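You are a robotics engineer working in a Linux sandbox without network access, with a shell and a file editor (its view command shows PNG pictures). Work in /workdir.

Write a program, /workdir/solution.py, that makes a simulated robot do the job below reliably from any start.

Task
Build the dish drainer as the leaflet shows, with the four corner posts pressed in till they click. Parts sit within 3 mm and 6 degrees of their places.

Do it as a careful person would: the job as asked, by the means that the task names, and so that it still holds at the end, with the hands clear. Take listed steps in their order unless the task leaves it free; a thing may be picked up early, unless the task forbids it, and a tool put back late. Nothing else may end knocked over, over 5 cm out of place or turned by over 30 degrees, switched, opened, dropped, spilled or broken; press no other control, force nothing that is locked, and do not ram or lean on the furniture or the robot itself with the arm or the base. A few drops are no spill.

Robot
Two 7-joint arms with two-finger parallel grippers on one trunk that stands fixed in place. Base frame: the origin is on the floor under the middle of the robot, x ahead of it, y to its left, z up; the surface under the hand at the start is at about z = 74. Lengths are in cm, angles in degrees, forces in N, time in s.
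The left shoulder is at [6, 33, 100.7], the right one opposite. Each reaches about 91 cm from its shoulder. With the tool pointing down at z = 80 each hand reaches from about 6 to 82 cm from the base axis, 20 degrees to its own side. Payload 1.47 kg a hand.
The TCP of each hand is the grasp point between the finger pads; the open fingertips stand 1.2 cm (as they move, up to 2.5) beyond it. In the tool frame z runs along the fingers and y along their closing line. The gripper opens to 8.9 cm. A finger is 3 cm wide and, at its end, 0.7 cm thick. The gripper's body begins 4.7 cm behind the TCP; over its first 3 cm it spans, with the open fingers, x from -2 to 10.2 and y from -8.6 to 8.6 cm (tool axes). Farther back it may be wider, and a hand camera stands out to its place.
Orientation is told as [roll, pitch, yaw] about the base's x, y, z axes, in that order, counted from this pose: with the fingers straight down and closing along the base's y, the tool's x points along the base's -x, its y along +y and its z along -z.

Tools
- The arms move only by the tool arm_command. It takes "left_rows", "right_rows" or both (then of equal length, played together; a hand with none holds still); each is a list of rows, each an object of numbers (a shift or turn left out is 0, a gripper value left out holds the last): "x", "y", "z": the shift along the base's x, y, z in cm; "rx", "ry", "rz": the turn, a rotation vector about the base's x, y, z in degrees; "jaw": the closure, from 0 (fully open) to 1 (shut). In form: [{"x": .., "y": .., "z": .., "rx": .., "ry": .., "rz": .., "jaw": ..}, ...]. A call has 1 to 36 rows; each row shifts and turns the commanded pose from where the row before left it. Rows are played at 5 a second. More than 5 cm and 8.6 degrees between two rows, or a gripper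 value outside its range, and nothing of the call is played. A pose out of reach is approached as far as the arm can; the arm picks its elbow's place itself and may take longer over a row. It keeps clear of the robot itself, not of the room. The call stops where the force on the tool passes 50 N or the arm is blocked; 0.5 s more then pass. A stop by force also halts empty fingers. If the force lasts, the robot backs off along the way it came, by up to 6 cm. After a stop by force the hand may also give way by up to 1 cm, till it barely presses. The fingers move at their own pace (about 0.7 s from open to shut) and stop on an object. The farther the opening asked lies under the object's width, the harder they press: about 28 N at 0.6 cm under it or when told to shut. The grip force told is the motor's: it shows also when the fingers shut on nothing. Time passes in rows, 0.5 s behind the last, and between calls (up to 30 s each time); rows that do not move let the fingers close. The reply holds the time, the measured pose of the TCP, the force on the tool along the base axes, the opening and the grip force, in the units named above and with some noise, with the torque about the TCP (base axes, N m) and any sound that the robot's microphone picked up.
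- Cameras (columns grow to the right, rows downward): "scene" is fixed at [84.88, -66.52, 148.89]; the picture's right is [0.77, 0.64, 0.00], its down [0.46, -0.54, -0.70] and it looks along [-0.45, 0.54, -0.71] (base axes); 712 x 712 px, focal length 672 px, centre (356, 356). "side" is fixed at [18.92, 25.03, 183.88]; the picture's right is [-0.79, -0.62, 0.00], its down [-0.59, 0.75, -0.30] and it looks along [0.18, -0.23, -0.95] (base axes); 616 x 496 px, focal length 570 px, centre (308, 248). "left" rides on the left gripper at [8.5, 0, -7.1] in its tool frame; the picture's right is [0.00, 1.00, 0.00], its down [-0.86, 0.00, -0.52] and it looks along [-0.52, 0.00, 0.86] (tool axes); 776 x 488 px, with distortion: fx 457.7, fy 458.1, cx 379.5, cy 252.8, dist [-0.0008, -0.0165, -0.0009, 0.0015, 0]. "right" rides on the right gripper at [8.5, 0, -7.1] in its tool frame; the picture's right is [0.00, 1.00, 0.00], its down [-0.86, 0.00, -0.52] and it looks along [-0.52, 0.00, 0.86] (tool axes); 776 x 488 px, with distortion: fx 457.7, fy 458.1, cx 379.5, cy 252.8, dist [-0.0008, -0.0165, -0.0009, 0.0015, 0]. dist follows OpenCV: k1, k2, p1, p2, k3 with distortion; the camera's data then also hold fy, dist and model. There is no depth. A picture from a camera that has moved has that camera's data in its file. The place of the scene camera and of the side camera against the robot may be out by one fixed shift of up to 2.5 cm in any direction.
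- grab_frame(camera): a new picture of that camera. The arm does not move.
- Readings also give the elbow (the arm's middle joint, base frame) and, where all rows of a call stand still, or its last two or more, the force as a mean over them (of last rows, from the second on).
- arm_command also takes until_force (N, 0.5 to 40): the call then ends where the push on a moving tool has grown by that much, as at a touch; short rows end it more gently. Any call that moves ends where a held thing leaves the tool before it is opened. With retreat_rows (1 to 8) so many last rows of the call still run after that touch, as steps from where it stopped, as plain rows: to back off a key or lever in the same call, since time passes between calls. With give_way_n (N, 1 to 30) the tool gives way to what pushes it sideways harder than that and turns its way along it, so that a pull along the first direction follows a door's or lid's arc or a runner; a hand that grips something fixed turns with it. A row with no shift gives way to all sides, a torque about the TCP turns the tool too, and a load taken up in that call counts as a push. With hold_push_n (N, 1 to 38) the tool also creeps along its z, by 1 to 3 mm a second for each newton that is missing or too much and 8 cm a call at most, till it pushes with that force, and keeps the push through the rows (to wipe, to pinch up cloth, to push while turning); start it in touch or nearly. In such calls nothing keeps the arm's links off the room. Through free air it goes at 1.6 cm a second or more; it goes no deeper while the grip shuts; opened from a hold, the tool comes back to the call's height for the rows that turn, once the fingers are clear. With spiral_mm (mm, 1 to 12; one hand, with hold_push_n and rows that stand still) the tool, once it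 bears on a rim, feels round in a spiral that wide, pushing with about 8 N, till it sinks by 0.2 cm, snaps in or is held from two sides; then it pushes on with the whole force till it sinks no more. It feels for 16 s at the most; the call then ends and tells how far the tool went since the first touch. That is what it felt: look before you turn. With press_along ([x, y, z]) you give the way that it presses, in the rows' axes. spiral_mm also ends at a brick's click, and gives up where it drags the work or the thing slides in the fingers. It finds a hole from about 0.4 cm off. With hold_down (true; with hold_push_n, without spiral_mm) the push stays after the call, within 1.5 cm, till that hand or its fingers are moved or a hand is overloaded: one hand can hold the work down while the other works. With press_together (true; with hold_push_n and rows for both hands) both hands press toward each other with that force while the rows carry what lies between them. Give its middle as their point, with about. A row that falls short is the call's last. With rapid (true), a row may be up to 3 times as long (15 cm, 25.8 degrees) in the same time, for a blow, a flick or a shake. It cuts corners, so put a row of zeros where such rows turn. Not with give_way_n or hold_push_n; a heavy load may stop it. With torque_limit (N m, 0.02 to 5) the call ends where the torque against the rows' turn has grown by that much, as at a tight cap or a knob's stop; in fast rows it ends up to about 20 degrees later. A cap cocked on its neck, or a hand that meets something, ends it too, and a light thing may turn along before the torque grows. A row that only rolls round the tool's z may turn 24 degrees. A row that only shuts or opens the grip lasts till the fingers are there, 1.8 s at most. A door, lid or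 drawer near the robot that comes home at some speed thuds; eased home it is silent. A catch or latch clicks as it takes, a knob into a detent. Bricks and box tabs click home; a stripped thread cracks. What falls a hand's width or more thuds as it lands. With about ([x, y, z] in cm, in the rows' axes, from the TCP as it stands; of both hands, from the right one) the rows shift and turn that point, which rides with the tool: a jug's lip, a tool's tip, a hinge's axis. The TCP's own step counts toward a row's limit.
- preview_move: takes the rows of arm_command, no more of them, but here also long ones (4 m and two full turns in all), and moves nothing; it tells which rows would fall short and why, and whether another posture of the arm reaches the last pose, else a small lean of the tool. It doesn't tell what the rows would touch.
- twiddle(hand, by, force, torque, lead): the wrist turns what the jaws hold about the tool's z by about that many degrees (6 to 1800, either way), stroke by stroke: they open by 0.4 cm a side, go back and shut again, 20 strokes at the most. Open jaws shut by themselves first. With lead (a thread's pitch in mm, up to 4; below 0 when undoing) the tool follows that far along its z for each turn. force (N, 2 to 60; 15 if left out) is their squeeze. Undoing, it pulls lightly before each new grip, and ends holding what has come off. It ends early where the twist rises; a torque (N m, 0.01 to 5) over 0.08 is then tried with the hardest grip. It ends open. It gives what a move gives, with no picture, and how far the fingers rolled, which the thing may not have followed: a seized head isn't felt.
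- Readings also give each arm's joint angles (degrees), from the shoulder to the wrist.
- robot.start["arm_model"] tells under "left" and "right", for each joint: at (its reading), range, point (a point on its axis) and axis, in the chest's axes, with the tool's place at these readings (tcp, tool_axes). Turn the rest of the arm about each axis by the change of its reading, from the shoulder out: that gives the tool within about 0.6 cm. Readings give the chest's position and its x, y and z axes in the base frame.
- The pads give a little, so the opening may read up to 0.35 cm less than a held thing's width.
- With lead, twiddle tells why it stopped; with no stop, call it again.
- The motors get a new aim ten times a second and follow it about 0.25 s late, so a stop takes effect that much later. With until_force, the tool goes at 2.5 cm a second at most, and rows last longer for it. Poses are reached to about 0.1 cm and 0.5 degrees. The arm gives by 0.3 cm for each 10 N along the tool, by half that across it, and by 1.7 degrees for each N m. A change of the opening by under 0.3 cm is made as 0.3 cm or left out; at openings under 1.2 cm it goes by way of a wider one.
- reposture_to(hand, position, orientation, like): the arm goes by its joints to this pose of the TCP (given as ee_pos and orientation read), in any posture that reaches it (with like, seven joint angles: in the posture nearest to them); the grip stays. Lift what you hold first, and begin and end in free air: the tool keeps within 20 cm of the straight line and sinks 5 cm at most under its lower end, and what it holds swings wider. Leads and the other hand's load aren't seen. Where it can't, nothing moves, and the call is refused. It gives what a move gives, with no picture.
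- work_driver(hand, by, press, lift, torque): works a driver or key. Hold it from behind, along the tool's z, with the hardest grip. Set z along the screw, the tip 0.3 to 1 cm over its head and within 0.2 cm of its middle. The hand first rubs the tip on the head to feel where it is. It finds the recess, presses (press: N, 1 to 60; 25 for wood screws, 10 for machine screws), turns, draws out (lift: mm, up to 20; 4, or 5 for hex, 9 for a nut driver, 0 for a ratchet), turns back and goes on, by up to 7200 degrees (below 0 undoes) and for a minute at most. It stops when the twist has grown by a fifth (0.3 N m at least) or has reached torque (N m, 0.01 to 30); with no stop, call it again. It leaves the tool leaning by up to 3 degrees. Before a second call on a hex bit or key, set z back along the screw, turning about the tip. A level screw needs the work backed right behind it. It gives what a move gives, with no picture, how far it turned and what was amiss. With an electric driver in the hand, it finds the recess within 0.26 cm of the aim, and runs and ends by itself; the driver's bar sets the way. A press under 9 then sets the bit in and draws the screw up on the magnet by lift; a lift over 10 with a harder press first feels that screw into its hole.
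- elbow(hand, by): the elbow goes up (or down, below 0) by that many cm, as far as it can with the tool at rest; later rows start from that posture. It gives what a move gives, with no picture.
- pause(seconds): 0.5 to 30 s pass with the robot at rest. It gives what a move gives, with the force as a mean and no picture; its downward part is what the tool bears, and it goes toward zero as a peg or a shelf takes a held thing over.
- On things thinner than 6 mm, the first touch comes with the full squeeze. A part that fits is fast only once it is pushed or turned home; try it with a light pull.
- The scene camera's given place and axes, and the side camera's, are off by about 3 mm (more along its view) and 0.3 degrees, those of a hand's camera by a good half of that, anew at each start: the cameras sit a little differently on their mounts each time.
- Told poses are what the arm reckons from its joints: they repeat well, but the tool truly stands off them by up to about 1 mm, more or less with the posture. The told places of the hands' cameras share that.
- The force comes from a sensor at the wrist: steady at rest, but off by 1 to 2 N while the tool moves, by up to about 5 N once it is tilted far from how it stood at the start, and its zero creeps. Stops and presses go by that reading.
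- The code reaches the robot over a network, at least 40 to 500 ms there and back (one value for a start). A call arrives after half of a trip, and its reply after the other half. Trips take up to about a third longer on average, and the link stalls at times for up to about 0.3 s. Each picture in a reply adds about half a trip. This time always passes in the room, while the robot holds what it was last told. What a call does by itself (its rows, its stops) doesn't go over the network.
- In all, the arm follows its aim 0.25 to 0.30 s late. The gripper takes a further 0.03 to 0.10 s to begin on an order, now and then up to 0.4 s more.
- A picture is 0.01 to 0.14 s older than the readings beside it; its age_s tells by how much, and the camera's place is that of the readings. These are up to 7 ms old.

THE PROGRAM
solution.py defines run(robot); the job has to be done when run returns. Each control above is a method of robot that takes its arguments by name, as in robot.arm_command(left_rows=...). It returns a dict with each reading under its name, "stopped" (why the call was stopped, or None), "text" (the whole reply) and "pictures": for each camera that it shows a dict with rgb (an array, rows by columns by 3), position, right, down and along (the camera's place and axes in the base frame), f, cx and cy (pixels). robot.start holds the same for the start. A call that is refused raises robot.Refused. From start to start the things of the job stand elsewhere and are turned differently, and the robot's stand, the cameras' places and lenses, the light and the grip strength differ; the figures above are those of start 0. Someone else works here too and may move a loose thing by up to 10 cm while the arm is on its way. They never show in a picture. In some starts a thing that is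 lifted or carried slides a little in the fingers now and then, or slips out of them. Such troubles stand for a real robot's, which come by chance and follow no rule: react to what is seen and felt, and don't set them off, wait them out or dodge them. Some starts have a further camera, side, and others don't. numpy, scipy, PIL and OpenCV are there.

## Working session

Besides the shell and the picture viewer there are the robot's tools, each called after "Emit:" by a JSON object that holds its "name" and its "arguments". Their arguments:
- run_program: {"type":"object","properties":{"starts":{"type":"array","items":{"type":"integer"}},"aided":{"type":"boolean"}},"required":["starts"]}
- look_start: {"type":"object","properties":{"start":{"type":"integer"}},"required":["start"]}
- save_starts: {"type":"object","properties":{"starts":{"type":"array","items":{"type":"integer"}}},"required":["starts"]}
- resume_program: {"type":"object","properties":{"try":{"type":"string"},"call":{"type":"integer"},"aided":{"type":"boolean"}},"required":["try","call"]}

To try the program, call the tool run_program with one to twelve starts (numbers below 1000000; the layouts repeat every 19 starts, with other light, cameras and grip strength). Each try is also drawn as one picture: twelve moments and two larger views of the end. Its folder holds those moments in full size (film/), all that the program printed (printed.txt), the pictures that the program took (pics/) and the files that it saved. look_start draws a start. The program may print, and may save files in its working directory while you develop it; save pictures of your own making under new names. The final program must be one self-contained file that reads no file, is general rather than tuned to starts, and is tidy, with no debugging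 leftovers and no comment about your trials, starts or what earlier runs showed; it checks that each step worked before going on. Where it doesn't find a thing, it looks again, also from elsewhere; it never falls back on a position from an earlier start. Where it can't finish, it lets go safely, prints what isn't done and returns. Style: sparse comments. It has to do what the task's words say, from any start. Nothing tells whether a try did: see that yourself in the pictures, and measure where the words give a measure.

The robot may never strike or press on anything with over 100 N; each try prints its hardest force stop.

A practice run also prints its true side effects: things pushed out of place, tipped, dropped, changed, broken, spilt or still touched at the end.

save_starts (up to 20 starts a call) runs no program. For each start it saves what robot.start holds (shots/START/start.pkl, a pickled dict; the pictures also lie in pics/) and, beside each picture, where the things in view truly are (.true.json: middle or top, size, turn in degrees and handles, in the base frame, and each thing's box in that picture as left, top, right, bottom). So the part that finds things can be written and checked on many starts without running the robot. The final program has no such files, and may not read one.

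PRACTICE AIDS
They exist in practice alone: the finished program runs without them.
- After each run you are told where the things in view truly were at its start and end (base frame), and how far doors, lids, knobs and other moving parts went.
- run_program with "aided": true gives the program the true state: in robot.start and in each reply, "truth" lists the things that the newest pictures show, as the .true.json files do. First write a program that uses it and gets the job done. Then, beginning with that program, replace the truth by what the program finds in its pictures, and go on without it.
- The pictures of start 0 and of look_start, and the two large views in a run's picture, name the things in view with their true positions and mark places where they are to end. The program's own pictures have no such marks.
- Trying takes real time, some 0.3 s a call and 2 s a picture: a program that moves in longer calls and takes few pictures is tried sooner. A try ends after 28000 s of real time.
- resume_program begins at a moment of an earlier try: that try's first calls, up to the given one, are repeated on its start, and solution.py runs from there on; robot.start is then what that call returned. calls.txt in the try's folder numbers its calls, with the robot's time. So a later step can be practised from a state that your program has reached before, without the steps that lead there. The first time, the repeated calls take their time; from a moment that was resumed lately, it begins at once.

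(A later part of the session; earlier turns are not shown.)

```bash
cd /workdir; mkdir -p v; python3 - <<'E'
import pickle,json,numpy as np,cv2
ims=[]
for i in range(19):
    s=pickle.load(open(f'shots/{i}/start.pkl','rb'))
    print('==',i,list(s['pictures']),s['left_ee_pos'],s['right_ee_pos'],s['left_orientation'],s['right_orientation'],s['chest position'],s['chest axes'][0], s['pictures']['scene']['position'], s['pictures']['scene']['rgb'].shape, s['pictures']['left']['rgb'].shape, s['pictures']['left']['f'])
    t=json.load(open(f'shots/{i}/pics/000_scene.true.json'))
    for th in t['things']:
        if th['name'] in('plate hoop','cup peg'): 
            print('  ',th['name'][:5],th['centre'],th['yaw'],end='')
        else: print('\n  ',th['name'],th['centre'],th['size'],th['yaw'],th['tilt'],th['foot_top_z'],end='')
    print()
    ims.append(cv2.resize(s['pictures']['scene']['rgb'][:,:,::-1],(640,640),interpolation=cv2.INTER_AREA))
ims.append(np.zeros_like(ims[0]))
for k in range(0,20,6):
    g=ims[k:k+6]; g+= [np.zeros_like(ims[0])]*(6-len(g))
    cv2.imwrite(f'v/sc{k}.png',np.vstack([np.hstack(g[:3]),np.hstack(g[3:])]))
E
```

```text
== 0 ['scene', 'right', 'left', 'side'] [38.24, 8.5, 108.13] [41.94, -19.57, 108.04] [0.0, 0.0, 0.0] [-0.1, 0.0, 0.1] [-0.01, 0.0, 100.71] [1.0, 0.0004, 0.0] [ 84.88 -66.52 148.89] (712, 712, 3) (488, 776, 3) 457.7

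   drainer base [49.5, -2.0, 75.2] [28.0, 20.0, 2.5] -91.0 0 [74.0, 76.5]
   hoop runner [53.4, 44.5, 75.4] [17.6, 2.0, 1.6] -157.0 7 [74.0, 76.7]
   hoop runner [39.9, 25.9, 75.8] [17.6, 2.0, 1.6] -117.0 0 [75.0, 76.6]   plate [55.4, 38.2, 79.4] -91.0   plate [55.3, 34.1, 79.4] -91.0   plate [55.3, 30.0, 79.4] -91.0   plate [55.2, 25.9, 79.4] -91.0   plate [55.1, 21.8, 79.4] -91.0   plate [55.0, 17.7, 79.4] -91.0
   side rail [48.1, -47.0, 75.7] [27.0, 1.8, 1.4] -2.0 0 [75.0, 76.4]
   side rail [48.3, -42.2, 75.7] [27.0, 1.8, 1.4] -2.0 0 [75.0, 76.4]   cup p [38.1, -29.0, 78.6] -92.0   cup p [45.1, -29.2, 78.6] -92.0   cup p [52.1, -29.4, 78.6] -92.0   cup p [59.1, -29.6, 78.6] -92.0
   cutlery holder [54.4, -36.0, 79.2] [5.0, 8.5, 8.5] -92.0 0 [75.0, 83.5]
== 1 ['scene', 'right', 'left', 'side'] [42.0, 19.27, 106.22] [50.72, -23.08, 99.22] [0.1, 0.0, -0.2] [0.0, 0.0, 0.1] [0.0, -0.0, 100.7] [1.0, 0.0004, 0.0] [-1.6500e+00 -1.3000e-01  1.4741e+02] (712, 712, 3) (488, 776, 3) 457.7

   drainer base [49.9, 1.3, 75.2] [28.0, 20.0, 2.5] -87.0 0 [74.0, 76.5]
   hoop runner [53.1, 50.2, 75.3] [17.6, 2.0, 1.6] -48.0 5 [74.0, 76.7]
   hoop runner [38.6, 38.1, 75.8] [17.6, 2.0, 1.6] -114.0 0 [75.0, 76.6]   plate [56.8, 41.2, 79.4] -97.0   plate [56.3, 37.1, 79.4] -97.0   plate [55.8, 33.0, 79.4] -97.0   plate [55.3, 29.0, 79.4] -97.0   plate [54.8, 24.9, 79.4] -97.0   plate [54.4, 20.8, 79.4] -97.0
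   side rail [48.5, -42.4, 75.7] [27.0, 1.8, 1.4] 0.0 0 [75.0, 76.4]
   side rail [48.5, -37.6, 75.7] [27.0, 1.8, 1.4] 0.0 0 [75.0, 76.4]   cup p [38.0, -24.7, 78.6] -90.0   cup p [45.0, -24.7, 78.6] -90.0   cup p [52.0, -24.7, 78.6] -90.0   cup p [59.0, -24.7, 78.6] -90.0
   cutlery holder [49.5, -50.8, 78.2] [5.0, 8.5, 8.5] -158.0 0 [74.0, 82.5]
== 2 ['scene', 'right', 'left', 'side'] [46.07, 3.99, 98.78] [46.97, -39.16, 101.78] [0.0, 0.0, -0.1] [0.0, 0.0, 0.0] [-0.0, -0.0, 100.72] [1.0, 0.0, 0.0] [ -2.32 -75.62 140.22] (712, 712, 3) (488, 776, 3) 457.7

   drainer base [48.7, -8.1, 75.2] [28.0, 20.0, 2.5] -91.0 0 [74.0, 76.5]
   hoop runner [48.7, 27.6, 75.8] [17.6, 2.0, 1.6] -88.0 0 [75.0, 76.6]
   hoop runner [60.6, 36.4, 74.8] [17.6, 2.0, 1.6] 4.0 0 [74.0, 75.6]   plate [56.5, 31.5, 79.4] -90.0   plate [56.5, 27.4, 79.4] -90.0   plate [56.5, 23.3, 79.4] -90.0   plate [56.5, 19.2, 79.4] -90.0   plate [56.5, 15.1, 79.4] -90.0   plate [56.5, 11.0, 79.4] -90.0
   side rail [49.5, -52.1, 75.7] [27.0, 1.8, 1.4] 6.0 0 [75.0, 76.4]
   side rail [49.0, -47.4, 75.7] [27.0, 1.8, 1.4] 6.0 0 [75.0, 76.4]   cup p [37.2, -35.7, 78.6] -84.0   cup p [44.1, -34.9, 78.6] -84.0   cup p [51.1, -34.2, 78.6] -84.0   cup p [58.0, -33.4, 78.6] -84.0
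   cutlery holder [54.3, -40.4, 79.2] [5.0, 8.5, 8.5] -84.0 0 [75.0, 83.5]
== 3 ['scene', 'right', 'left', 'side'] [37.87, 9.97, 108.38] [40.54, -22.38, 103.01] [-0.1, -0.1, 0.0] [-0.1, -0.1, 0.1] [0.01, 0.01, 100.72] [1.0, 0.0004, 0.0] [ 82.1  -66.51 152.17] (712, 712, 3) (488, 776, 3) 457.7

   drainer base [57.1, -1.1, 75.2] [28.0, 20.0, 2.5] -90.0 0 [74.0, 76.5]
   hoop runner [46.2, 24.3, 75.8] [17.6, 2.0, 1.6] -102.0 0 [75.0, 76.6]
   hoop runner [37.4, 29.8, 75.0] [17.6, 2.0, 1.6] 97.0 90 [74.0, 76.0]   plate [62.2, 39.2, 79.4] -86.0   plate [62.4, 35.1, 79.4] -86.0   plate [62.7, 31.0, 79.4] -86.0   plate [63.0, 26.9, 79.4] -86.0   plate [63.2, 22.8, 79.4] -86.0   plate [63.5, 18.7, 79.4] -86.0
   side rail [54.3, -46.4, 75.7] [27.0, 1.8, 1.4] -1.0 0 [75.0, 76.4]
   side rail [54.4, -41.6, 75.7] [27.0, 1.8, 1.4] -1.0 0 [75.0, 76.4]   cup p [44.2, -28.5, 78.6] -91.0   cup p [51.2, -28.7, 78.6] -91.0   cup p [58.2, -28.8, 78.6] -91.0   cup p [65.2, -28.9, 78.6] -91.0
   cutlery holder [60.6, -35.4, 79.2] [5.0, 8.5, 8.5] -91.0 0 [75.0, 83.5]
== 4 ['scene', 'right', 'left', 'side'] [51.56, 16.07, 97.86] [40.8, -21.83, 108.7] [-0.1, 0.1, 0.1] [0.0, 0.0, 0.0] [-0.01, 0.01, 100.71] [1.0, 0.0004, 0.0] [ 23.47  45.27 169.2 ] (712, 712, 3) (488, 776, 3) 457.7

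   drainer base [62.8, 0.3, 75.2] [28.0, 20.0, 2.5] -91.0 0 [74.0, 76.5]
   hoop runner [55.1, 34.8, 75.8] [17.6, 2.0, 1.6] -88.0 0 [75.0, 76.6]
   hoop runner [42.3, 33.8, 75.5] [17.6, 2.0, 1.6] -70.0 11 [74.0, 77.0]   plate [66.2, 45.4, 79.4] -88.0   plate [66.3, 41.3, 79.4] -88.0   plate [66.5, 37.2, 79.4] -88.0   plate [66.6, 33.1, 79.4] -88.0   plate [66.8, 29.0, 79.4] -88.0   plate [66.9, 24.9, 79.4] -88.0
   side rail [58.5, -42.4, 75.7] [27.0, 1.8, 1.4] 0.0 0 [75.0, 76.4]
   side rail [58.5, -37.6, 75.7] [27.0, 1.8, 1.4] 0.0 0 [75.0, 76.4]   cup p [48.0, -24.7, 78.6] -90.0   cup p [55.0, -24.7, 78.6] -90.0   cup p [62.0, -24.7, 78.6] -90.0   cup p [69.0, -24.7, 78.6] -90.0
   cutlery holder [58.5, -49.8, 78.2] [5.0, 8.5, 8.5] 124.0 0 [74.0, 82.5]
== 5 ['scene', 'right', 'left', 'side'] [61.97, 20.8, 98.2] [40.08, -23.03, 108.62] [-0.1, 0.1, 0.1] [0.0, 0.1, 0.1] [-0.0, 0.0, 100.69] [1.0, 0.0004, 0.0] [ 66.62 -67.61 152.  ] (712, 712, 3) (488, 776, 3) 457.7

   drainer base [44.7, 1.5, 75.2] [28.0, 20.0, 2.5] -88.0 0 [74.0, 76.5]
   hoop runner [62.1, 33.2, 74.8] [17.6, 2.0, 1.6] 98.0 0 [74.0, 75.6]
   hoop runner [25.6, 14.9, 74.8] [17.6, 2.0, 1.6] -86.0 0 [74.0, 75.6]   plate [51.5, 41.5, 79.4] -90.0   plate [51.5, 37.4, 79.4] -90.0   plate [51.5, 33.3, 79.4] -90.0   plate [51.5, 29.2, 79.4] -90.0   plate [51.5, 25.1, 79.4] -90.0   plate [51.5, 21.0, 79.4] -90.0
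   side rail [45.8, -42.9, 75.7] [27.0, 1.8, 1.4] 3.0 0 [75.0, 76.4]
   side rail [45.5, -38.1, 75.7] [27.0, 1.8, 1.4] 3.0 0 [75.0, 76.4]   cup p [34.2, -25.9, 78.6] -87.0   cup p [41.2, -25.5, 78.6] -87.0   cup p [48.2, -25.0, 78.6] -87.0   cup p [55.2, -24.6, 78.6] -87.0
   cutlery holder [51.1, -31.4, 79.2] [5.0, 8.5, 8.5] -87.0 0 [75.0, 83.5]
== 6 ['scene', 'right', 'left', 'side'] [38.23, 8.3, 105.83] [46.51, -25.74, 100.48] [0.1, 0.0, 0.0] [0.0, 0.0, 0.1] [-0.0, -0.0, 100.71] [1.0, 0.0004, 0.0] [ 78.48 -66.02 154.95] (712, 712, 3) (488, 776, 3) 457.7

   drainer base [48.5, -2.3, 75.2] [28.0, 20.0, 2.5] -92.0 0 [74.0, 76.5]
   hoop runner [44.3, 44.2, 75.2] [17.6, 2.0, 1.6] 8.0 30 [74.0, 76.4]
   hoop runner [65.2, 38.7, 74.8] [17.6, 2.0, 1.6] -91.0 0 [74.0, 75.6]   plate [54.8, 37.5, 79.4] -95.0   plate [54.4, 33.4, 79.4] -95.0   plate [54.1, 29.3, 79.4] -95.0   plate [53.8, 25.2, 79.4] -95.0   plate [53.4, 21.1, 79.4] -95.0   plate [53.1, 17.0, 79.4] -95.0
   side rail [48.5, -47.4, 75.7] [27.0, 1.8, 1.4] 0.0 0 [75.0, 76.4]
   side rail [48.5, -42.6, 75.7] [27.0, 1.8, 1.4] 0.0 0 [75.0, 76.4]   cup p [38.0, -29.7, 78.6] -90.0   cup p [45.0, -29.7, 78.6] -90.0   cup p [52.0, -29.7, 78.6] -90.0   cup p [59.0, -29.7, 78.6] -90.0
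   cutlery holder [66.0, -32.0, 78.8] [5.0, 8.5, 8.5] 156.0 9 [74.0, 83.6]
== 7 ['scene', 'right', 'left', 'side'] [41.08, 21.29, 106.52] [37.98, -9.44, 108.28] [0.0, 0.0, 0.0] [0.0, 0.0, 0.0] [-0.0, -0.01, 100.69] [1.0, 0.0, 0.0] [ 59.41 -64.52 165.91] (712, 712, 3) (488, 776, 3) 457.7

   drainer base [56.7, 7.9, 75.2] [28.0, 20.0, 2.5] -89.0 0 [74.0, 76.5]
   hoop runner [71.4, 42.0, 74.8] [17.6, 2.0, 1.6] -90.0 0 [74.0, 75.6]
   hoop runner [44.7, 38.3, 75.8] [17.6, 2.0, 1.6] 112.0 0 [75.0, 76.6]   plate [63.3, 48.4, 79.4] -103.0   plate [62.4, 44.4, 79.4] -103.0   plate [61.5, 40.4, 79.4] -103.0   plate [60.6, 36.4, 79.4] -103.0   plate [59.7, 32.4, 79.4] -103.0   plate [58.8, 28.4, 79.4] -103.0
   side rail [54.7, -36.8, 75.7] [27.0, 1.8, 1.4] -2.0 0 [75.0, 76.4]
   side rail [54.9, -32.0, 75.7] [27.0, 1.8, 1.4] -2.0 0 [75.0, 76.4]   cup p [44.7, -18.8, 78.6] -92.0   cup p [51.7, -19.0, 78.6] -92.0   cup p [58.7, -19.2, 78.6] -92.0   cup p [65.7, -19.4, 78.6] -92.0
   cutlery holder [57.4, -44.4, 78.2] [5.0, 8.5, 8.5] 178.0 0 [74.0, 82.5]
== 8 ['scene', 'right', 'left', 'side'] [26.63, 53.89, 99.18] [41.48, -20.41, 105.33] [0.0, 0.0, 0.0] [0.1, 0.1, 0.0] [-0.0, -0.01, 100.7] [1.0, 0.0004, 0.0] [ 34.71 -54.78 166.82] (712, 712, 3) (488, 776, 3) 457.7

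   drainer base [65.5, 4.8, 75.2] [28.0, 20.0, 2.5] -91.0 0 [74.0, 76.5]
   hoop runner [58.7, 38.5, 75.8] [17.6, 2.0, 1.6] -87.0 0 [75.0, 76.6]
   hoop runner [48.3, 38.4, 75.8] [17.6, 2.0, 1.6] -63.0 0 [75.0, 76.6]   plate [69.7, 49.2, 79.4] -87.0   plate [69.9, 45.1, 79.4] -87.0   plate [70.1, 41.0, 79.4] -87.0   plate [70.2, 36.9, 79.4] -87.0   plate [70.4, 32.8, 79.4] -87.0   plate [70.6, 28.8, 79.4] -87.0
   side rail [64.3, -38.4, 75.7] [27.0, 1.8, 1.4] 5.0 0 [75.0, 76.4]
   side rail [63.9, -33.6, 75.7] [27.0, 1.8, 1.4] 5.0 0 [75.0, 76.4]   cup p [52.3, -21.8, 78.6] -85.0   cup p [59.2, -21.1, 78.6] -85.0   cup p [66.2, -20.5, 78.6] -85.0   cup p [73.2, -19.8, 78.6] -85.0
   cutlery holder [74.8, -26.8, 79.2] [5.0, 8.5, 8.5] 103.0 0 [75.0, 83.5]
== 9 ['scene', 'right', 'left', 'side'] [44.87, 11.3, 103.95] [40.12, -23.06, 107.83] [0.0, 0.0, 0.0] [0.0, 0.0, 0.0] [-0.02, 0.01, 100.71] [1.0, 0.0004, 0.0] [ 23.01 -81.69 138.15] (712, 712, 3) (488, 776, 3) 457.7

   drainer base [65.3, -4.6, 75.2] [28.0, 20.0, 2.5] -90.0 0 [74.0, 76.5]
   hoop runner [82.9, 29.7, 74.8] [17.6, 2.0, 1.6] 88.0 0 [74.0, 75.6]
   hoop runner [51.6, 25.2, 75.8] [17.6, 2.0, 1.6] -63.0 0 [75.0, 76.6]   plate [72.2, 35.9, 79.4] -89.0   plate [72.3, 31.8, 79.4] -89.0   plate [72.3, 27.7, 79.4] -89.0   plate [72.4, 23.6, 79.4] -89.0   plate [72.4, 19.5, 79.4] -89.0   plate [72.5, 15.4, 79.4] -89.0
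   side rail [63.1, -48.6, 75.7] [27.0, 1.8, 1.4] 2.0 0 [75.0, 76.4]
   side rail [63.0, -43.8, 75.7] [27.0, 1.8, 1.4] 2.0 0 [75.0, 76.4]   cup p [52.0, -31.3, 78.6] -88.0   cup p [59.0, -31.1, 78.6] -88.0   cup p [66.0, -30.8, 78.6] -88.0   cup p [73.0, -30.6, 78.6] -88.0
   cutlery holder [76.1, -37.9, 79.2] [5.0, 8.5, 8.5] -83.0 0 [75.0, 83.5]
== 10 ['scene', 'right', 'left', 'side'] [42.51, 30.3, 100.95] [43.86, -14.85, 101.44] [0.0, -0.1, 0.1] [0.0, 0.0, 0.0] [-0.01, 0.02, 100.7] [1.0, 0.0004, 0.0] [ 19.87  58.34 169.91] (712, 712, 3) (488, 776, 3) 457.7

   drainer base [59.6, 11.1, 75.2] [28.0, 20.0, 2.5] -94.0 0 [74.0, 76.5]
   hoop runner [63.3, 58.7, 74.8] [17.6, 2.0, 1.6] -3.0 0 [74.0, 75.6]
   hoop runner [44.1, 45.9, 75.8] [17.6, 2.0, 1.6] -110.0 0 [75.0, 76.6]   plate [65.0, 52.3, 79.4] -88.0   plate [65.2, 48.3, 79.4] -88.0   plate [65.3, 44.2, 79.4] -88.0   plate [65.5, 40.1, 79.4] -88.0   plate [65.6, 36.0, 79.4] -88.0   plate [65.8, 31.9, 79.4] -88.0
   side rail [58.0, -32.9, 75.7] [27.0, 1.8, 1.4] -5.0 0 [75.0, 76.4]
   side rail [58.5, -28.1, 75.7] [27.0, 1.8, 1.4] -5.0 0 [75.0, 76.4]   cup p [49.3, -14.2, 78.6] -95.0   cup p [56.2, -14.9, 78.6] -95.0   cup p [63.2, -15.6, 78.6] -95.0   cup p [70.2, -16.2, 78.6] -95.0
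   cutlery holder [65.1, -22.3, 79.2] [5.0, 8.5, 8.5] -95.0 0 [75.0, 83.5]
== 11 ['scene', 'right', 'left', 'side'] [39.34, 24.42, 106.66] [42.88, -17.42, 101.85] [0.0, 0.0, 0.2] [0.0, 0.0, 0.1] [0.01, -0.02, 100.7] [1.0, 0.0004, 0.0] [ 86.19 -49.35 161.72] (712, 712, 3) (488, 776, 3) 457.7

   drainer base [52.9, 6.6, 75.2] [28.0, 20.0, 2.5] -95.0 0 [74.0, 76.5]
   hoop runner [42.5, 38.9, 75.8] [17.6, 2.0, 1.6] -111.0 0 [75.0, 76.6]
   hoop runner [33.2, 39.2, 75.5] [17.6, 2.0, 1.6] -92.0 18 [74.0, 77.0]   plate [55.8, 49.3, 79.4] -84.0   plate [56.2, 45.2, 79.4] -84.0   plate [56.7, 41.1, 79.4] -84.0   plate [57.1, 37.1, 79.4] -84.0   plate [57.6, 33.0, 79.4] -84.0   plate [58.0, 28.9, 79.4] -84.0
   side rail [50.1, -36.6, 75.7] [27.0, 1.8, 1.4] -1.0 0 [75.0, 76.4]
   side rail [50.2, -31.8, 75.7] [27.0, 1.8, 1.4] -1.0 0 [75.0, 76.4]   cup p [39.8, -18.8, 78.6] -91.0   cup p [46.8, -18.8, 78.6] -91.0   cup p [53.8, -18.9, 78.6] -91.0   cup p [60.8, -19.0, 78.6] -91.0
   cutlery holder [51.5, -45.2, 78.2] [5.0, 8.5, 8.5] 126.0 0 [74.0, 82.5]
== 12 ['scene', 'right', 'left', 'side'] [48.11, 23.33, 98.28] [43.61, -15.5, 102.16] [0.0, -0.2, 0.1] [0.0, 0.0, 0.1] [-0.01, -0.0, 100.71] [1.0, 0.0004, 0.0] [102.98 -54.17 157.01] (712, 712, 3) (488, 776, 3) 457.7

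   drainer base [66.9, 9.5, 75.2] [28.0, 20.0, 2.5] -96.0 0 [74.0, 76.5]
   hoop runner [58.3, 48.6, 75.8] [17.6, 2.0, 1.6] -112.0 0 [75.0, 76.6]
   hoop runner [46.4, 30.0, 74.8] [17.6, 2.0, 1.6] -85.0 0 [74.0, 75.6]   plate [73.2, 49.8, 79.4] -93.0   plate [73.0, 45.7, 79.4] -93.0   plate [72.8, 41.6, 79.4] -93.0   plate [72.6, 37.5, 79.4] -93.0   plate [72.4, 33.4, 79.4] -93.0   plate [72.2, 29.3, 79.4] -93.0
   side rail [63.5, -37.4, 75.7] [27.0, 1.8, 1.4] 0.0 0 [75.0, 76.4]
   side rail [63.5, -32.6, 75.7] [27.0, 1.8, 1.4] 0.0 0 [75.0, 76.4]   cup p [53.0, -19.7, 78.6] -90.0   cup p [60.0, -19.7, 78.6] -90.0   cup p [67.0, -19.7, 78.6] -90.0   cup p [74.0, -19.7, 78.6] -90.0
   cutlery holder [68.9, -44.1, 78.2] [5.0, 8.5, 8.5] -177.0 0 [74.0, 82.5]
== 13 ['scene', 'right', 'left', 'side'] [44.36, 24.62, 103.86] [36.94, -13.0, 107.43] [0.0, 0.0, -0.1] [0.0, 0.0, 0.1] [-0.0, -0.0, 100.72] [1.0, 0.0004, 0.0] [ 71.13 -74.16 186.16] (712, 712, 3) (488, 776, 3) 457.7

   drainer base [58.3, 10.2, 75.2] [28.0, 20.0, 2.5] -89.0 0 [74.0, 76.5]
   hoop runner [51.4, 51.7, 75.8] [17.6, 2.0, 1.6] -100.0 0 [75.0, 76.6]
   hoop runner [37.6, 37.1, 75.8] [17.6, 2.0, 1.6] 57.0 0 [75.0, 76.6]   plate [60.2, 50.7, 79.4] -96.0   plate [59.8, 46.6, 79.4] -96.0   plate [59.4, 42.5, 79.4] -96.0   plate [59.0, 38.5, 79.4] -96.0   plate [58.6, 34.4, 79.4] -96.0   plate [58.2, 30.3, 79.4] -96.0
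   side rail [54.9, -31.8, 75.7] [27.0, 1.8, 1.4] 0.0 0 [75.0, 76.4]
   side rail [54.9, -27.0, 75.7] [27.0, 1.8, 1.4] 0.0 0 [75.0, 76.4]   cup p [44.5, -14.1, 78.6] -90.0   cup p [51.5, -14.1, 78.6] -90.0   cup p [58.5, -14.1, 78.6] -90.0   cup p [65.5, -14.1, 78.6] -90.0
   cutlery holder [62.5, -20.9, 79.2] [5.0, 8.5, 8.5] 104.0 0 [75.0, 83.5]
== 14 ['scene', 'right', 'left', 'side'] [41.18, 21.23, 105.12] [57.75, -24.19, 99.76] [0.0, 0.0, 0.1] [-0.1, 0.0, 0.1] [0.01, -0.0, 100.7] [1.0, 0.0004, 0.0] [ 1.3000e-01 -4.2980e+01  1.6355e+02] (712, 712, 3) (488, 776, 3) 457.7

   drainer base [47.2, 4.7, 75.2] [28.0, 20.0, 2.5] -85.0 0 [74.0, 76.5]
   hoop runner [26.6, 14.6, 75.3] [17.6, 2.0, 1.6] -91.0 4 [74.0, 76.7]
   hoop runner [27.0, 39.1, 75.8] [17.6, 2.0, 1.6] -125.0 0 [75.0, 76.6]   plate [48.9, 44.9, 79.4] -91.0   plate [48.9, 40.8, 79.4] -91.0   plate [48.8, 36.7, 79.4] -91.0   plate [48.8, 32.6, 79.4] -91.0   plate [48.7, 28.5, 79.4] -91.0   plate [48.7, 24.4, 79.4] -91.0
   side rail [44.6, -38.3, 75.7] [27.0, 1.8, 1.4] 2.0 0 [75.0, 76.4]
   side rail [44.4, -33.5, 75.7] [27.0, 1.8, 1.4] 2.0 0 [75.0, 76.4]   cup p [33.6, -20.9, 78.6] -88.0   cup p [40.6, -20.7, 78.6] -88.0   cup p [47.6, -20.5, 78.6] -88.0   cup p [54.6, -20.3, 78.6] -88.0
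   cutlery holder [50.3, -26.9, 79.2] [5.0, 8.5, 8.5] -88.0 0 [75.0, 83.5]
== 15 ['scene', 'right', 'left', 'side'] [40.92, 21.61, 102.43] [44.81, -11.48, 103.13] [0.1, 0.0, 0.0] [0.0, 0.0, 0.1] [-0.01, 0.01, 100.72] [1.0, 0.0, 0.0] [ 80.42 -45.61 163.04] (712, 712, 3) (488, 776, 3) 457.7

   drainer base [62.6, 11.5, 75.2] [28.0, 20.0, 2.5] -89.0 0 [74.0, 76.5]
   hoop runner [65.2, 60.9, 74.8] [17.6, 2.0, 1.6] -29.0 0 [74.0, 75.6]
   hoop runner [41.2, 24.9, 75.5] [17.6, 2.0, 1.6] 93.0 5 [74.0, 77.1]   plate [63.2, 50.8, 79.4] -91.0   plate [63.2, 46.7, 79.4] -91.0   plate [63.1, 42.6, 79.4] -91.0   plate [63.0, 38.5, 79.4] -91.0   plate [62.9, 34.4, 79.4] -91.0   plate [62.9, 30.3, 79.4] -91.0
   side rail [58.5, -32.4, 75.7] [27.0, 1.8, 1.4] 0.0 0 [75.0, 76.4]
   side rail [58.5, -27.6, 75.7] [27.0, 1.8, 1.4] 0.0 0 [75.0, 76.4]   cup p [48.0, -14.7, 78.6] -90.0   cup p [55.0, -14.7, 78.6] -90.0   cup p [62.0, -14.7, 78.6] -90.0   cup p [69.0, -14.7, 78.6] -90.0
   cutlery holder [76.0, -23.3, 78.2] [5.0, 8.5, 8.5] -1.0 0 [74.0, 82.5]
== 16 ['scene', 'right', 'left', 'side'] [38.55, 6.79, 105.23] [48.66, -42.97, 99.66] [0.0, 0.1, 0.0] [0.0, 0.0, -0.1] [0.0, -0.02, 100.71] [1.0, 0.0004, 0.0] [ 87.84  33.31 162.37] (712, 712, 3) (488, 776, 3) 457.7

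   drainer base [44.8, -9.2, 75.2] [28.0, 20.0, 2.5] -89.0 0 [74.0, 76.5]
   hoop runner [48.8, 37.6, 75.0] [17.6, 2.0, 1.6] 1.0 90 [74.0, 76.0]
   hoop runner [24.5, 28.2, 75.0] [17.6, 2.0, 1.6] 84.0 90 [74.0, 76.0]   plate [49.6, 31.8, 79.4] -95.0   plate [49.3, 27.7, 79.4] -95.0   plate [49.0, 23.6, 79.4] -95.0   plate [48.6, 19.5, 79.4] -95.0   plate [48.3, 15.4, 79.4] -95.0   plate [48.0, 11.3, 79.4] -95.0
   side rail [43.5, -52.4, 75.7] [27.0, 1.8, 1.4] 0.0 0 [75.0, 76.4]
   side rail [43.5, -47.6, 75.7] [27.0, 1.8, 1.4] 0.0 0 [75.0, 76.4]   cup p [33.0, -34.7, 78.6] -90.0   cup p [40.0, -34.7, 78.6] -90.0   cup p [47.0, -34.7, 78.6] -90.0   cup p [54.0, -34.7, 78.6] -90.0
   cutlery holder [41.2, -58.1, 78.2] [5.0, 8.5, 8.5] 102.0 0 [74.0, 82.5]
== 17 ['scene', 'right', 'left', 'side'] [45.78, 6.64, 101.22] [41.84, -33.19, 105.18] [0.0, 0.0, 0.1] [0.0, 0.0, 0.1] [-0.01, -0.0, 100.69] [1.0, 0.0004, 0.0] [  26.75 -141.65  192.28] (712, 712, 3) (488, 776, 3) 457.7

   drainer base [54.8, -9.4, 75.2] [28.0, 20.0, 2.5] -92.0 0 [74.0, 76.5]
   hoop runner [47.7, 23.9, 75.8] [17.6, 2.0, 1.6] -84.0 0 [75.0, 76.6]
   hoop runner [41.2, 25.9, 75.8] [17.6, 2.0, 1.6] -103.0 0 [75.0, 76.6]   plate [58.1, 35.3, 79.4] -84.0   plate [58.5, 31.3, 79.4] -84.0   plate [59.0, 27.2, 79.4] -84.0   plate [59.4, 23.1, 79.4] -84.0   plate [59.8, 19.0, 79.4] -84.0   plate [60.3, 15.0, 79.4] -84.0
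   side rail [53.8, -52.1, 75.7] [27.0, 1.8, 1.4] -1.0 0 [75.0, 76.4]
   side rail [53.9, -47.3, 75.7] [27.0, 1.8, 1.4] -1.0 0 [75.0, 76.4]   cup p [43.6, -34.2, 78.6] -91.0   cup p [50.6, -34.3, 78.6] -91.0   cup p [57.6, -34.5, 78.6] -91.0   cup p [64.6, -34.6, 78.6] -91.0
   cutlery holder [60.0, -41.0, 79.2] [5.0, 8.5, 8.5] -91.0 0 [75.0, 83.5]
== 18 ['scene', 'right', 'left', 'side'] [47.43, 31.56, 101.37] [44.76, -11.78, 105.39] [0.0, -0.1, 0.0] [0.0, 0.0, 0.0] [-0.0, -0.0, 100.7] [1.0, 0.0, 0.0] [ 92.02 -30.04 169.33] (712, 712, 3) (488, 776, 3) 457.7

   drainer base [61.9, 11.0, 75.2] [28.0, 20.0, 2.5] -90.0 0 [74.0, 76.5]
   hoop runner [55.3, 36.5, 75.8] [17.6, 2.0, 1.6] -76.0 0 [75.0, 76.6]
   hoop runner [44.2, 29.4, 75.8] [17.6, 2.0, 1.6] 124.0 0 [75.0, 76.6]   plate [64.8, 53.2, 79.4] -86.0   plate [65.1, 49.1, 79.4] -86.0   plate [65.3, 45.0, 79.4] -86.0   plate [65.6, 40.9, 79.4] -86.0   plate [65.9, 36.8, 79.4] -86.0   plate [66.2, 32.7, 79.4] -86.0
   side rail [60.3, -34.0, 75.7] [27.0, 1.8, 1.4] 5.0 0 [75.0, 76.4]
   side rail [59.9, -29.2, 75.7] [27.0, 1.8, 1.4] 5.0 0 [75.0, 76.4]   cup p [48.4, -17.2, 78.6] -85.0   cup p [55.4, -16.6, 78.6] -85.0   cup p [62.3, -16.0, 78.6] -85.0   cup p [69.3, -15.5, 78.6] -85.0
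   cutlery holder [65.4, -22.3, 79.2] [5.0, 8.5, 8.5] -85.0 0 [75.0, 83.5]
```

View /workdir/v/sc0.png

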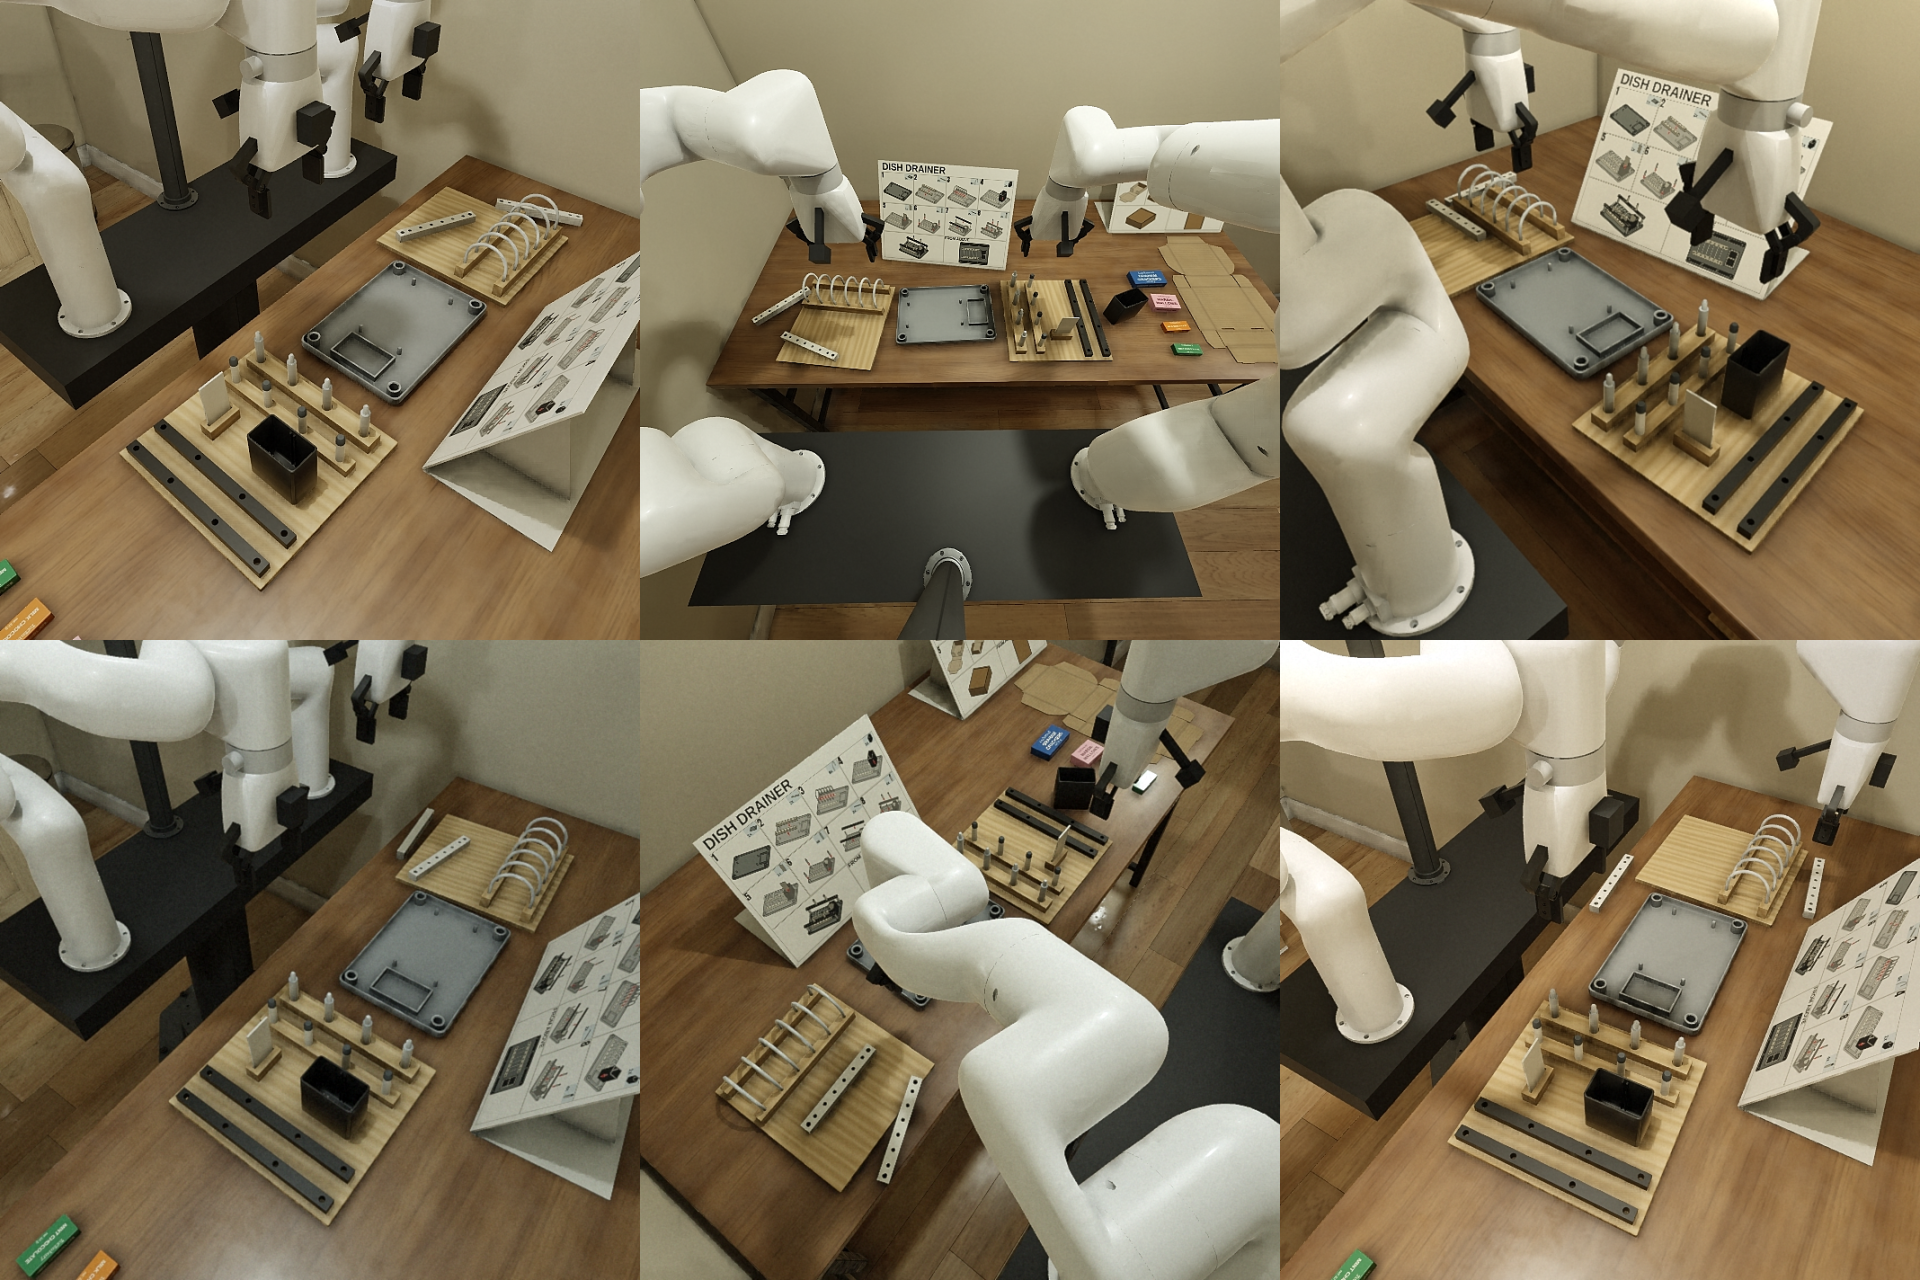

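View /workdir/v/sc6.png

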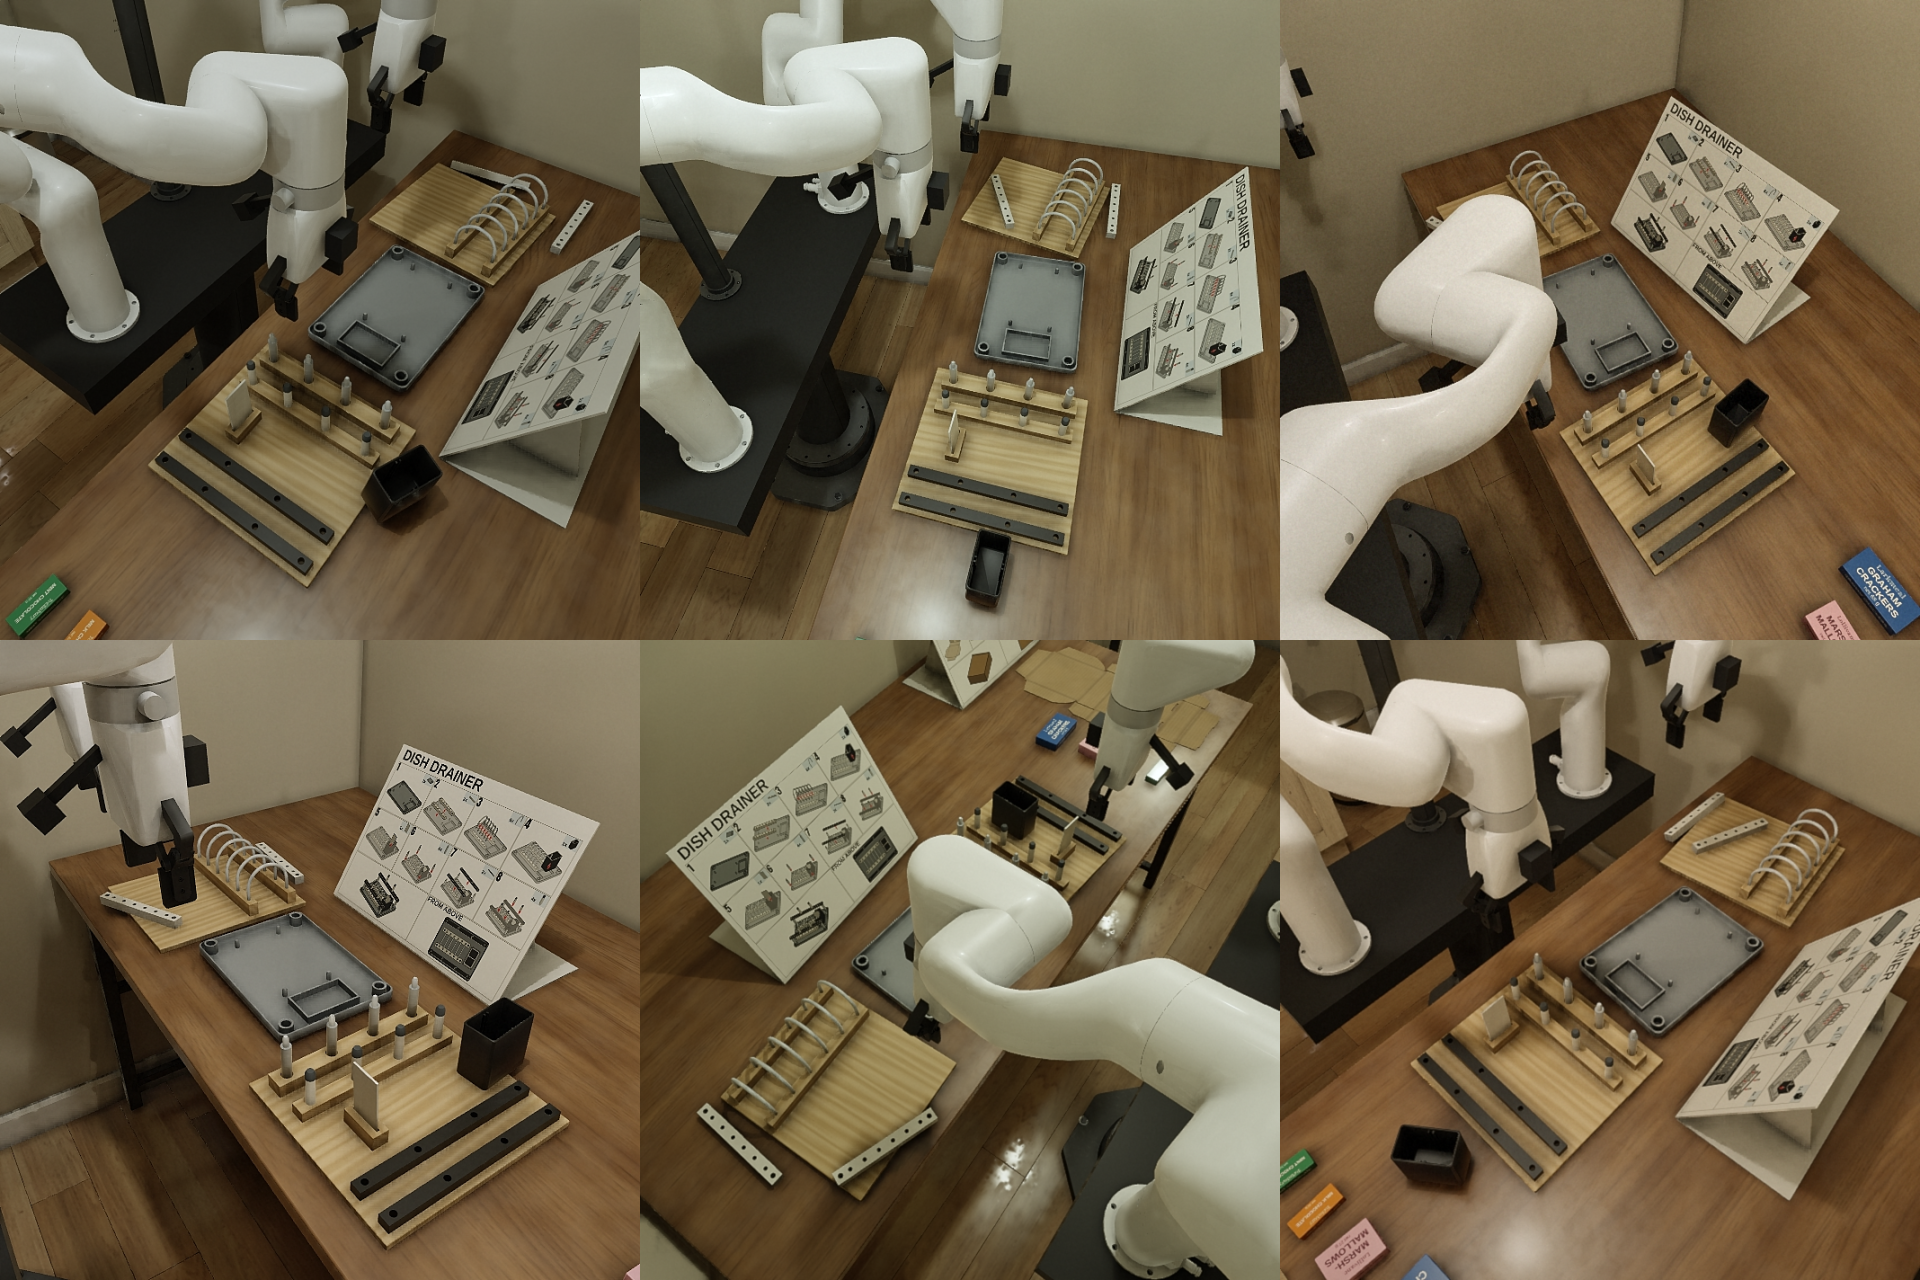

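View /workdir/v/sc12.png

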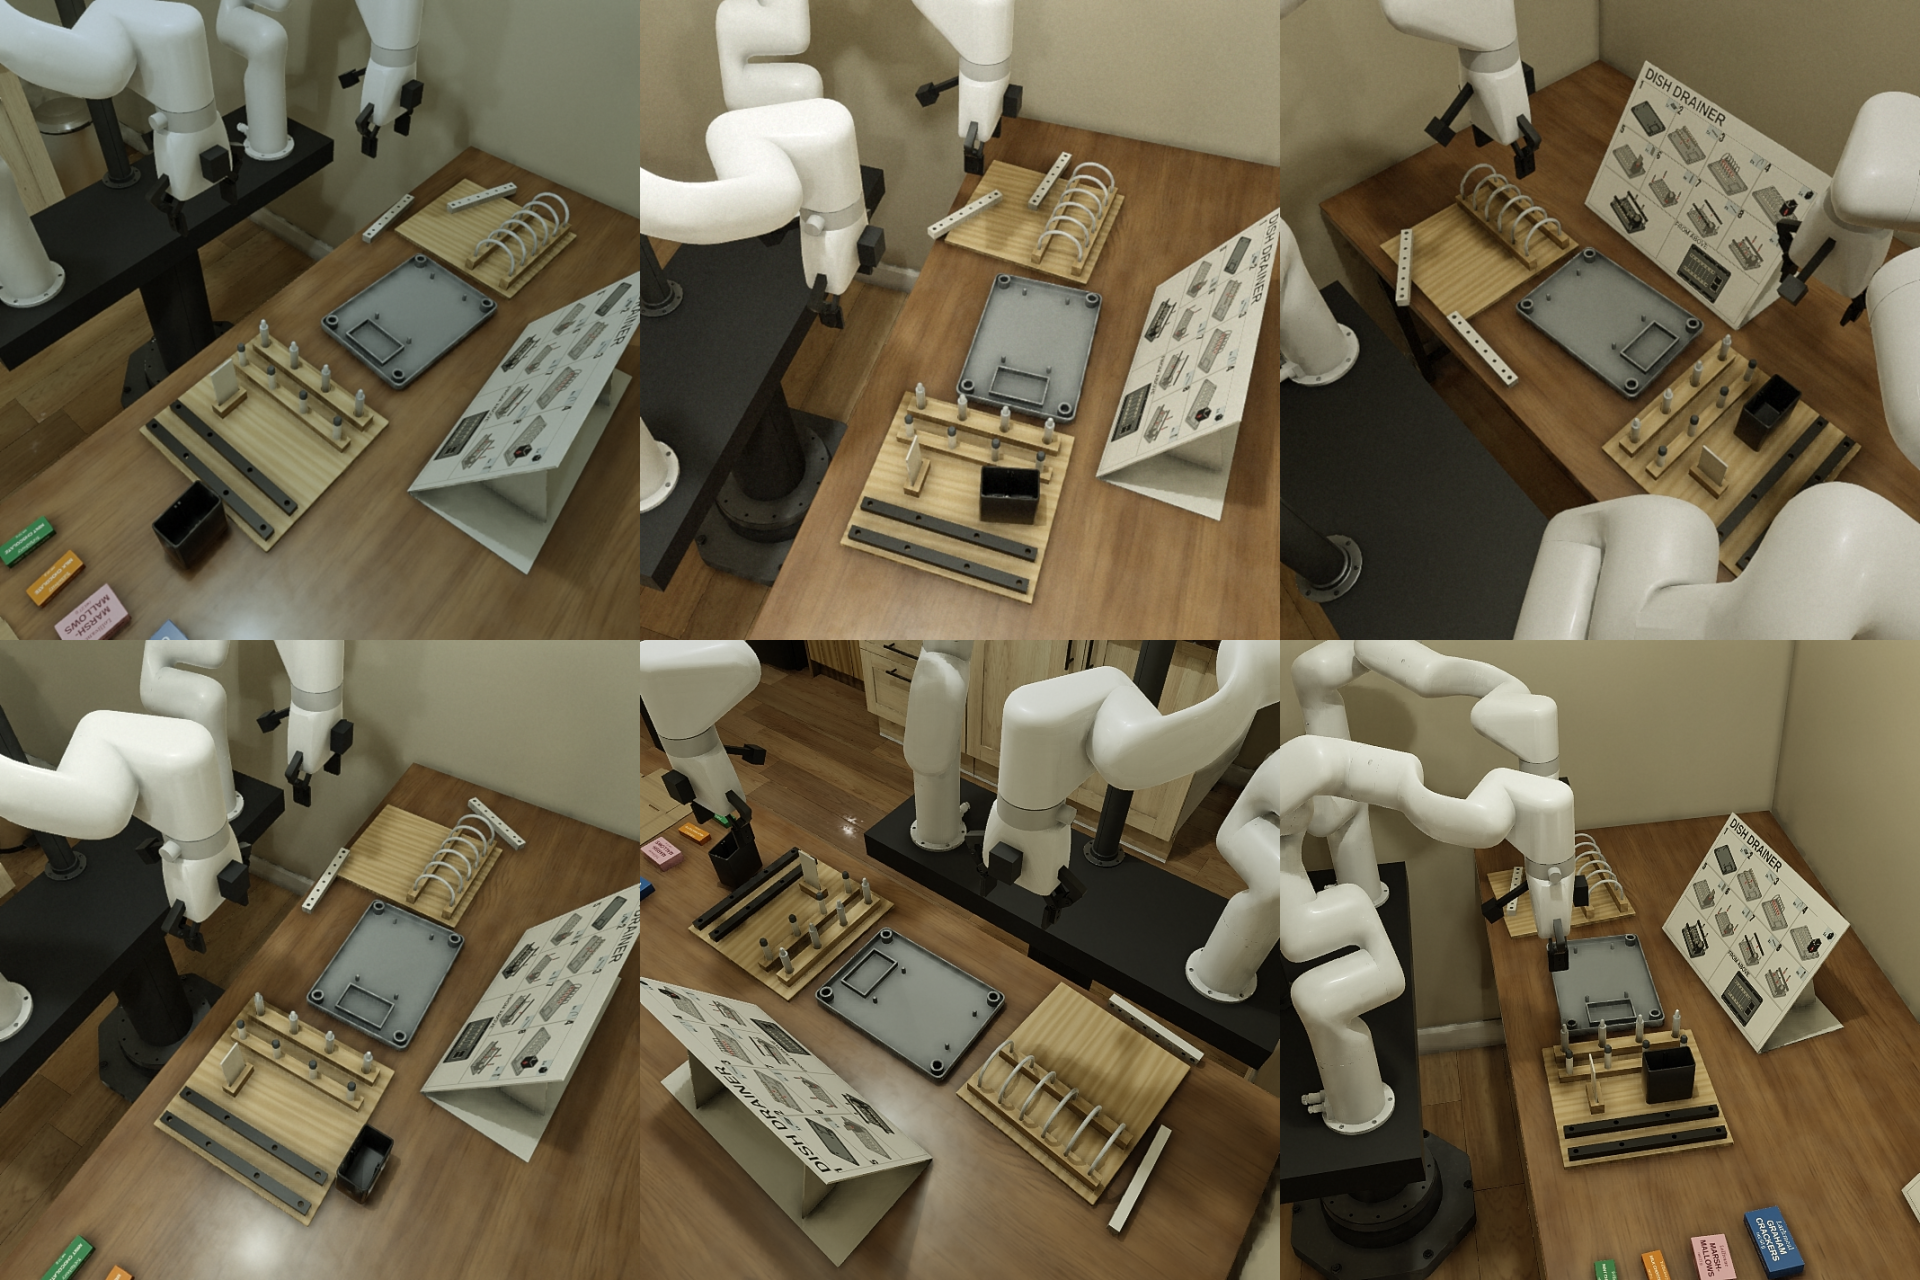

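```bash
cd /workdir; mkdir -p lib; cat > lib/cam.py <<'E'
import numpy as np, json, cv2
def load(path):
    p=json.load(open(path.replace('.png','.json')))
    for k in ('position','right','down','along'): p[k]=np.array(p[k],float)
    p['rgb']=cv2.imread(path)[:,:,::-1].copy()
    return p
def RK(p):
    R=np.array([p['right'],p['down'],p['along']],float)
    u,_,vt=np.linalg.svd(R); R=u@vt
    K=np.array([[p['f'],0,p['cx']],[0,p.get('fy',p['f']),p['cy']],[0,0,1.]])
    return R,K,np.array(p.get('dist',[0]*5),float)
def proj(p,P):
    R,K,d=RK(p); P=np.atleast_2d(np.array(P,float))
    c=(P-p['position'])@R.T
    return cv2.projectPoints(c.reshape(-1,1,3),np.zeros(3),np.zeros(3),K,d)[0].reshape(-1,2)
def ray(p,uv):
    R,K,d=RK(p)
    n=cv2.undistortPoints(np.array(uv,float).reshape(-1,1,2),K,d).reshape(-1,2)
    v=np.c_[n,np.ones(len(n))]@R
    return v/np.linalg.norm(v,axis=1)[:,None]
def onz(p,uv,z):
    v=ray(p,uv); return p['position']+v*((z-p['position'][2])/v[:,2])[:,None]
def tri(obs):
    A=np.zeros((3,3));b=np.zeros(3)
    for p,uv in obs:
        v=ray(p,[uv])[0];M=np.eye(3)-np.outer(v,v);A+=M;b+=M@p['position']
    return np.linalg.solve(A,b)
E
python3 - <<'E'
import sys; sys.path.insert(0,'/workdir/lib')
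from cam import *
L=load('start0/pics/000_left.png');Rr=load('start0/pics/000_right.png');S=load('start0/pics/000_side.png');C=load('start0/pics/000_scene.png')
print(tri([(L,(474,347)),(Rr,(722,322))]), tri([(L,(124,347)),(Rr,(355,331))]))
print(onz(S,[(135,247)],74.3), onz(C,[(472,520)],74.3))
print(tri([(S,(187,0)),(C,(650,460))]))
E
```

```text
[67.41817695 19.73677914 74.2366836 ] [ 68.37473347 -22.52150792  73.99066786]
[[67.46995872 19.54226794 74.3       ]] [[ 67.17491037 -22.64948395  74.3       ]]
[ 82.11074891 -20.01856361  97.45819171]
```

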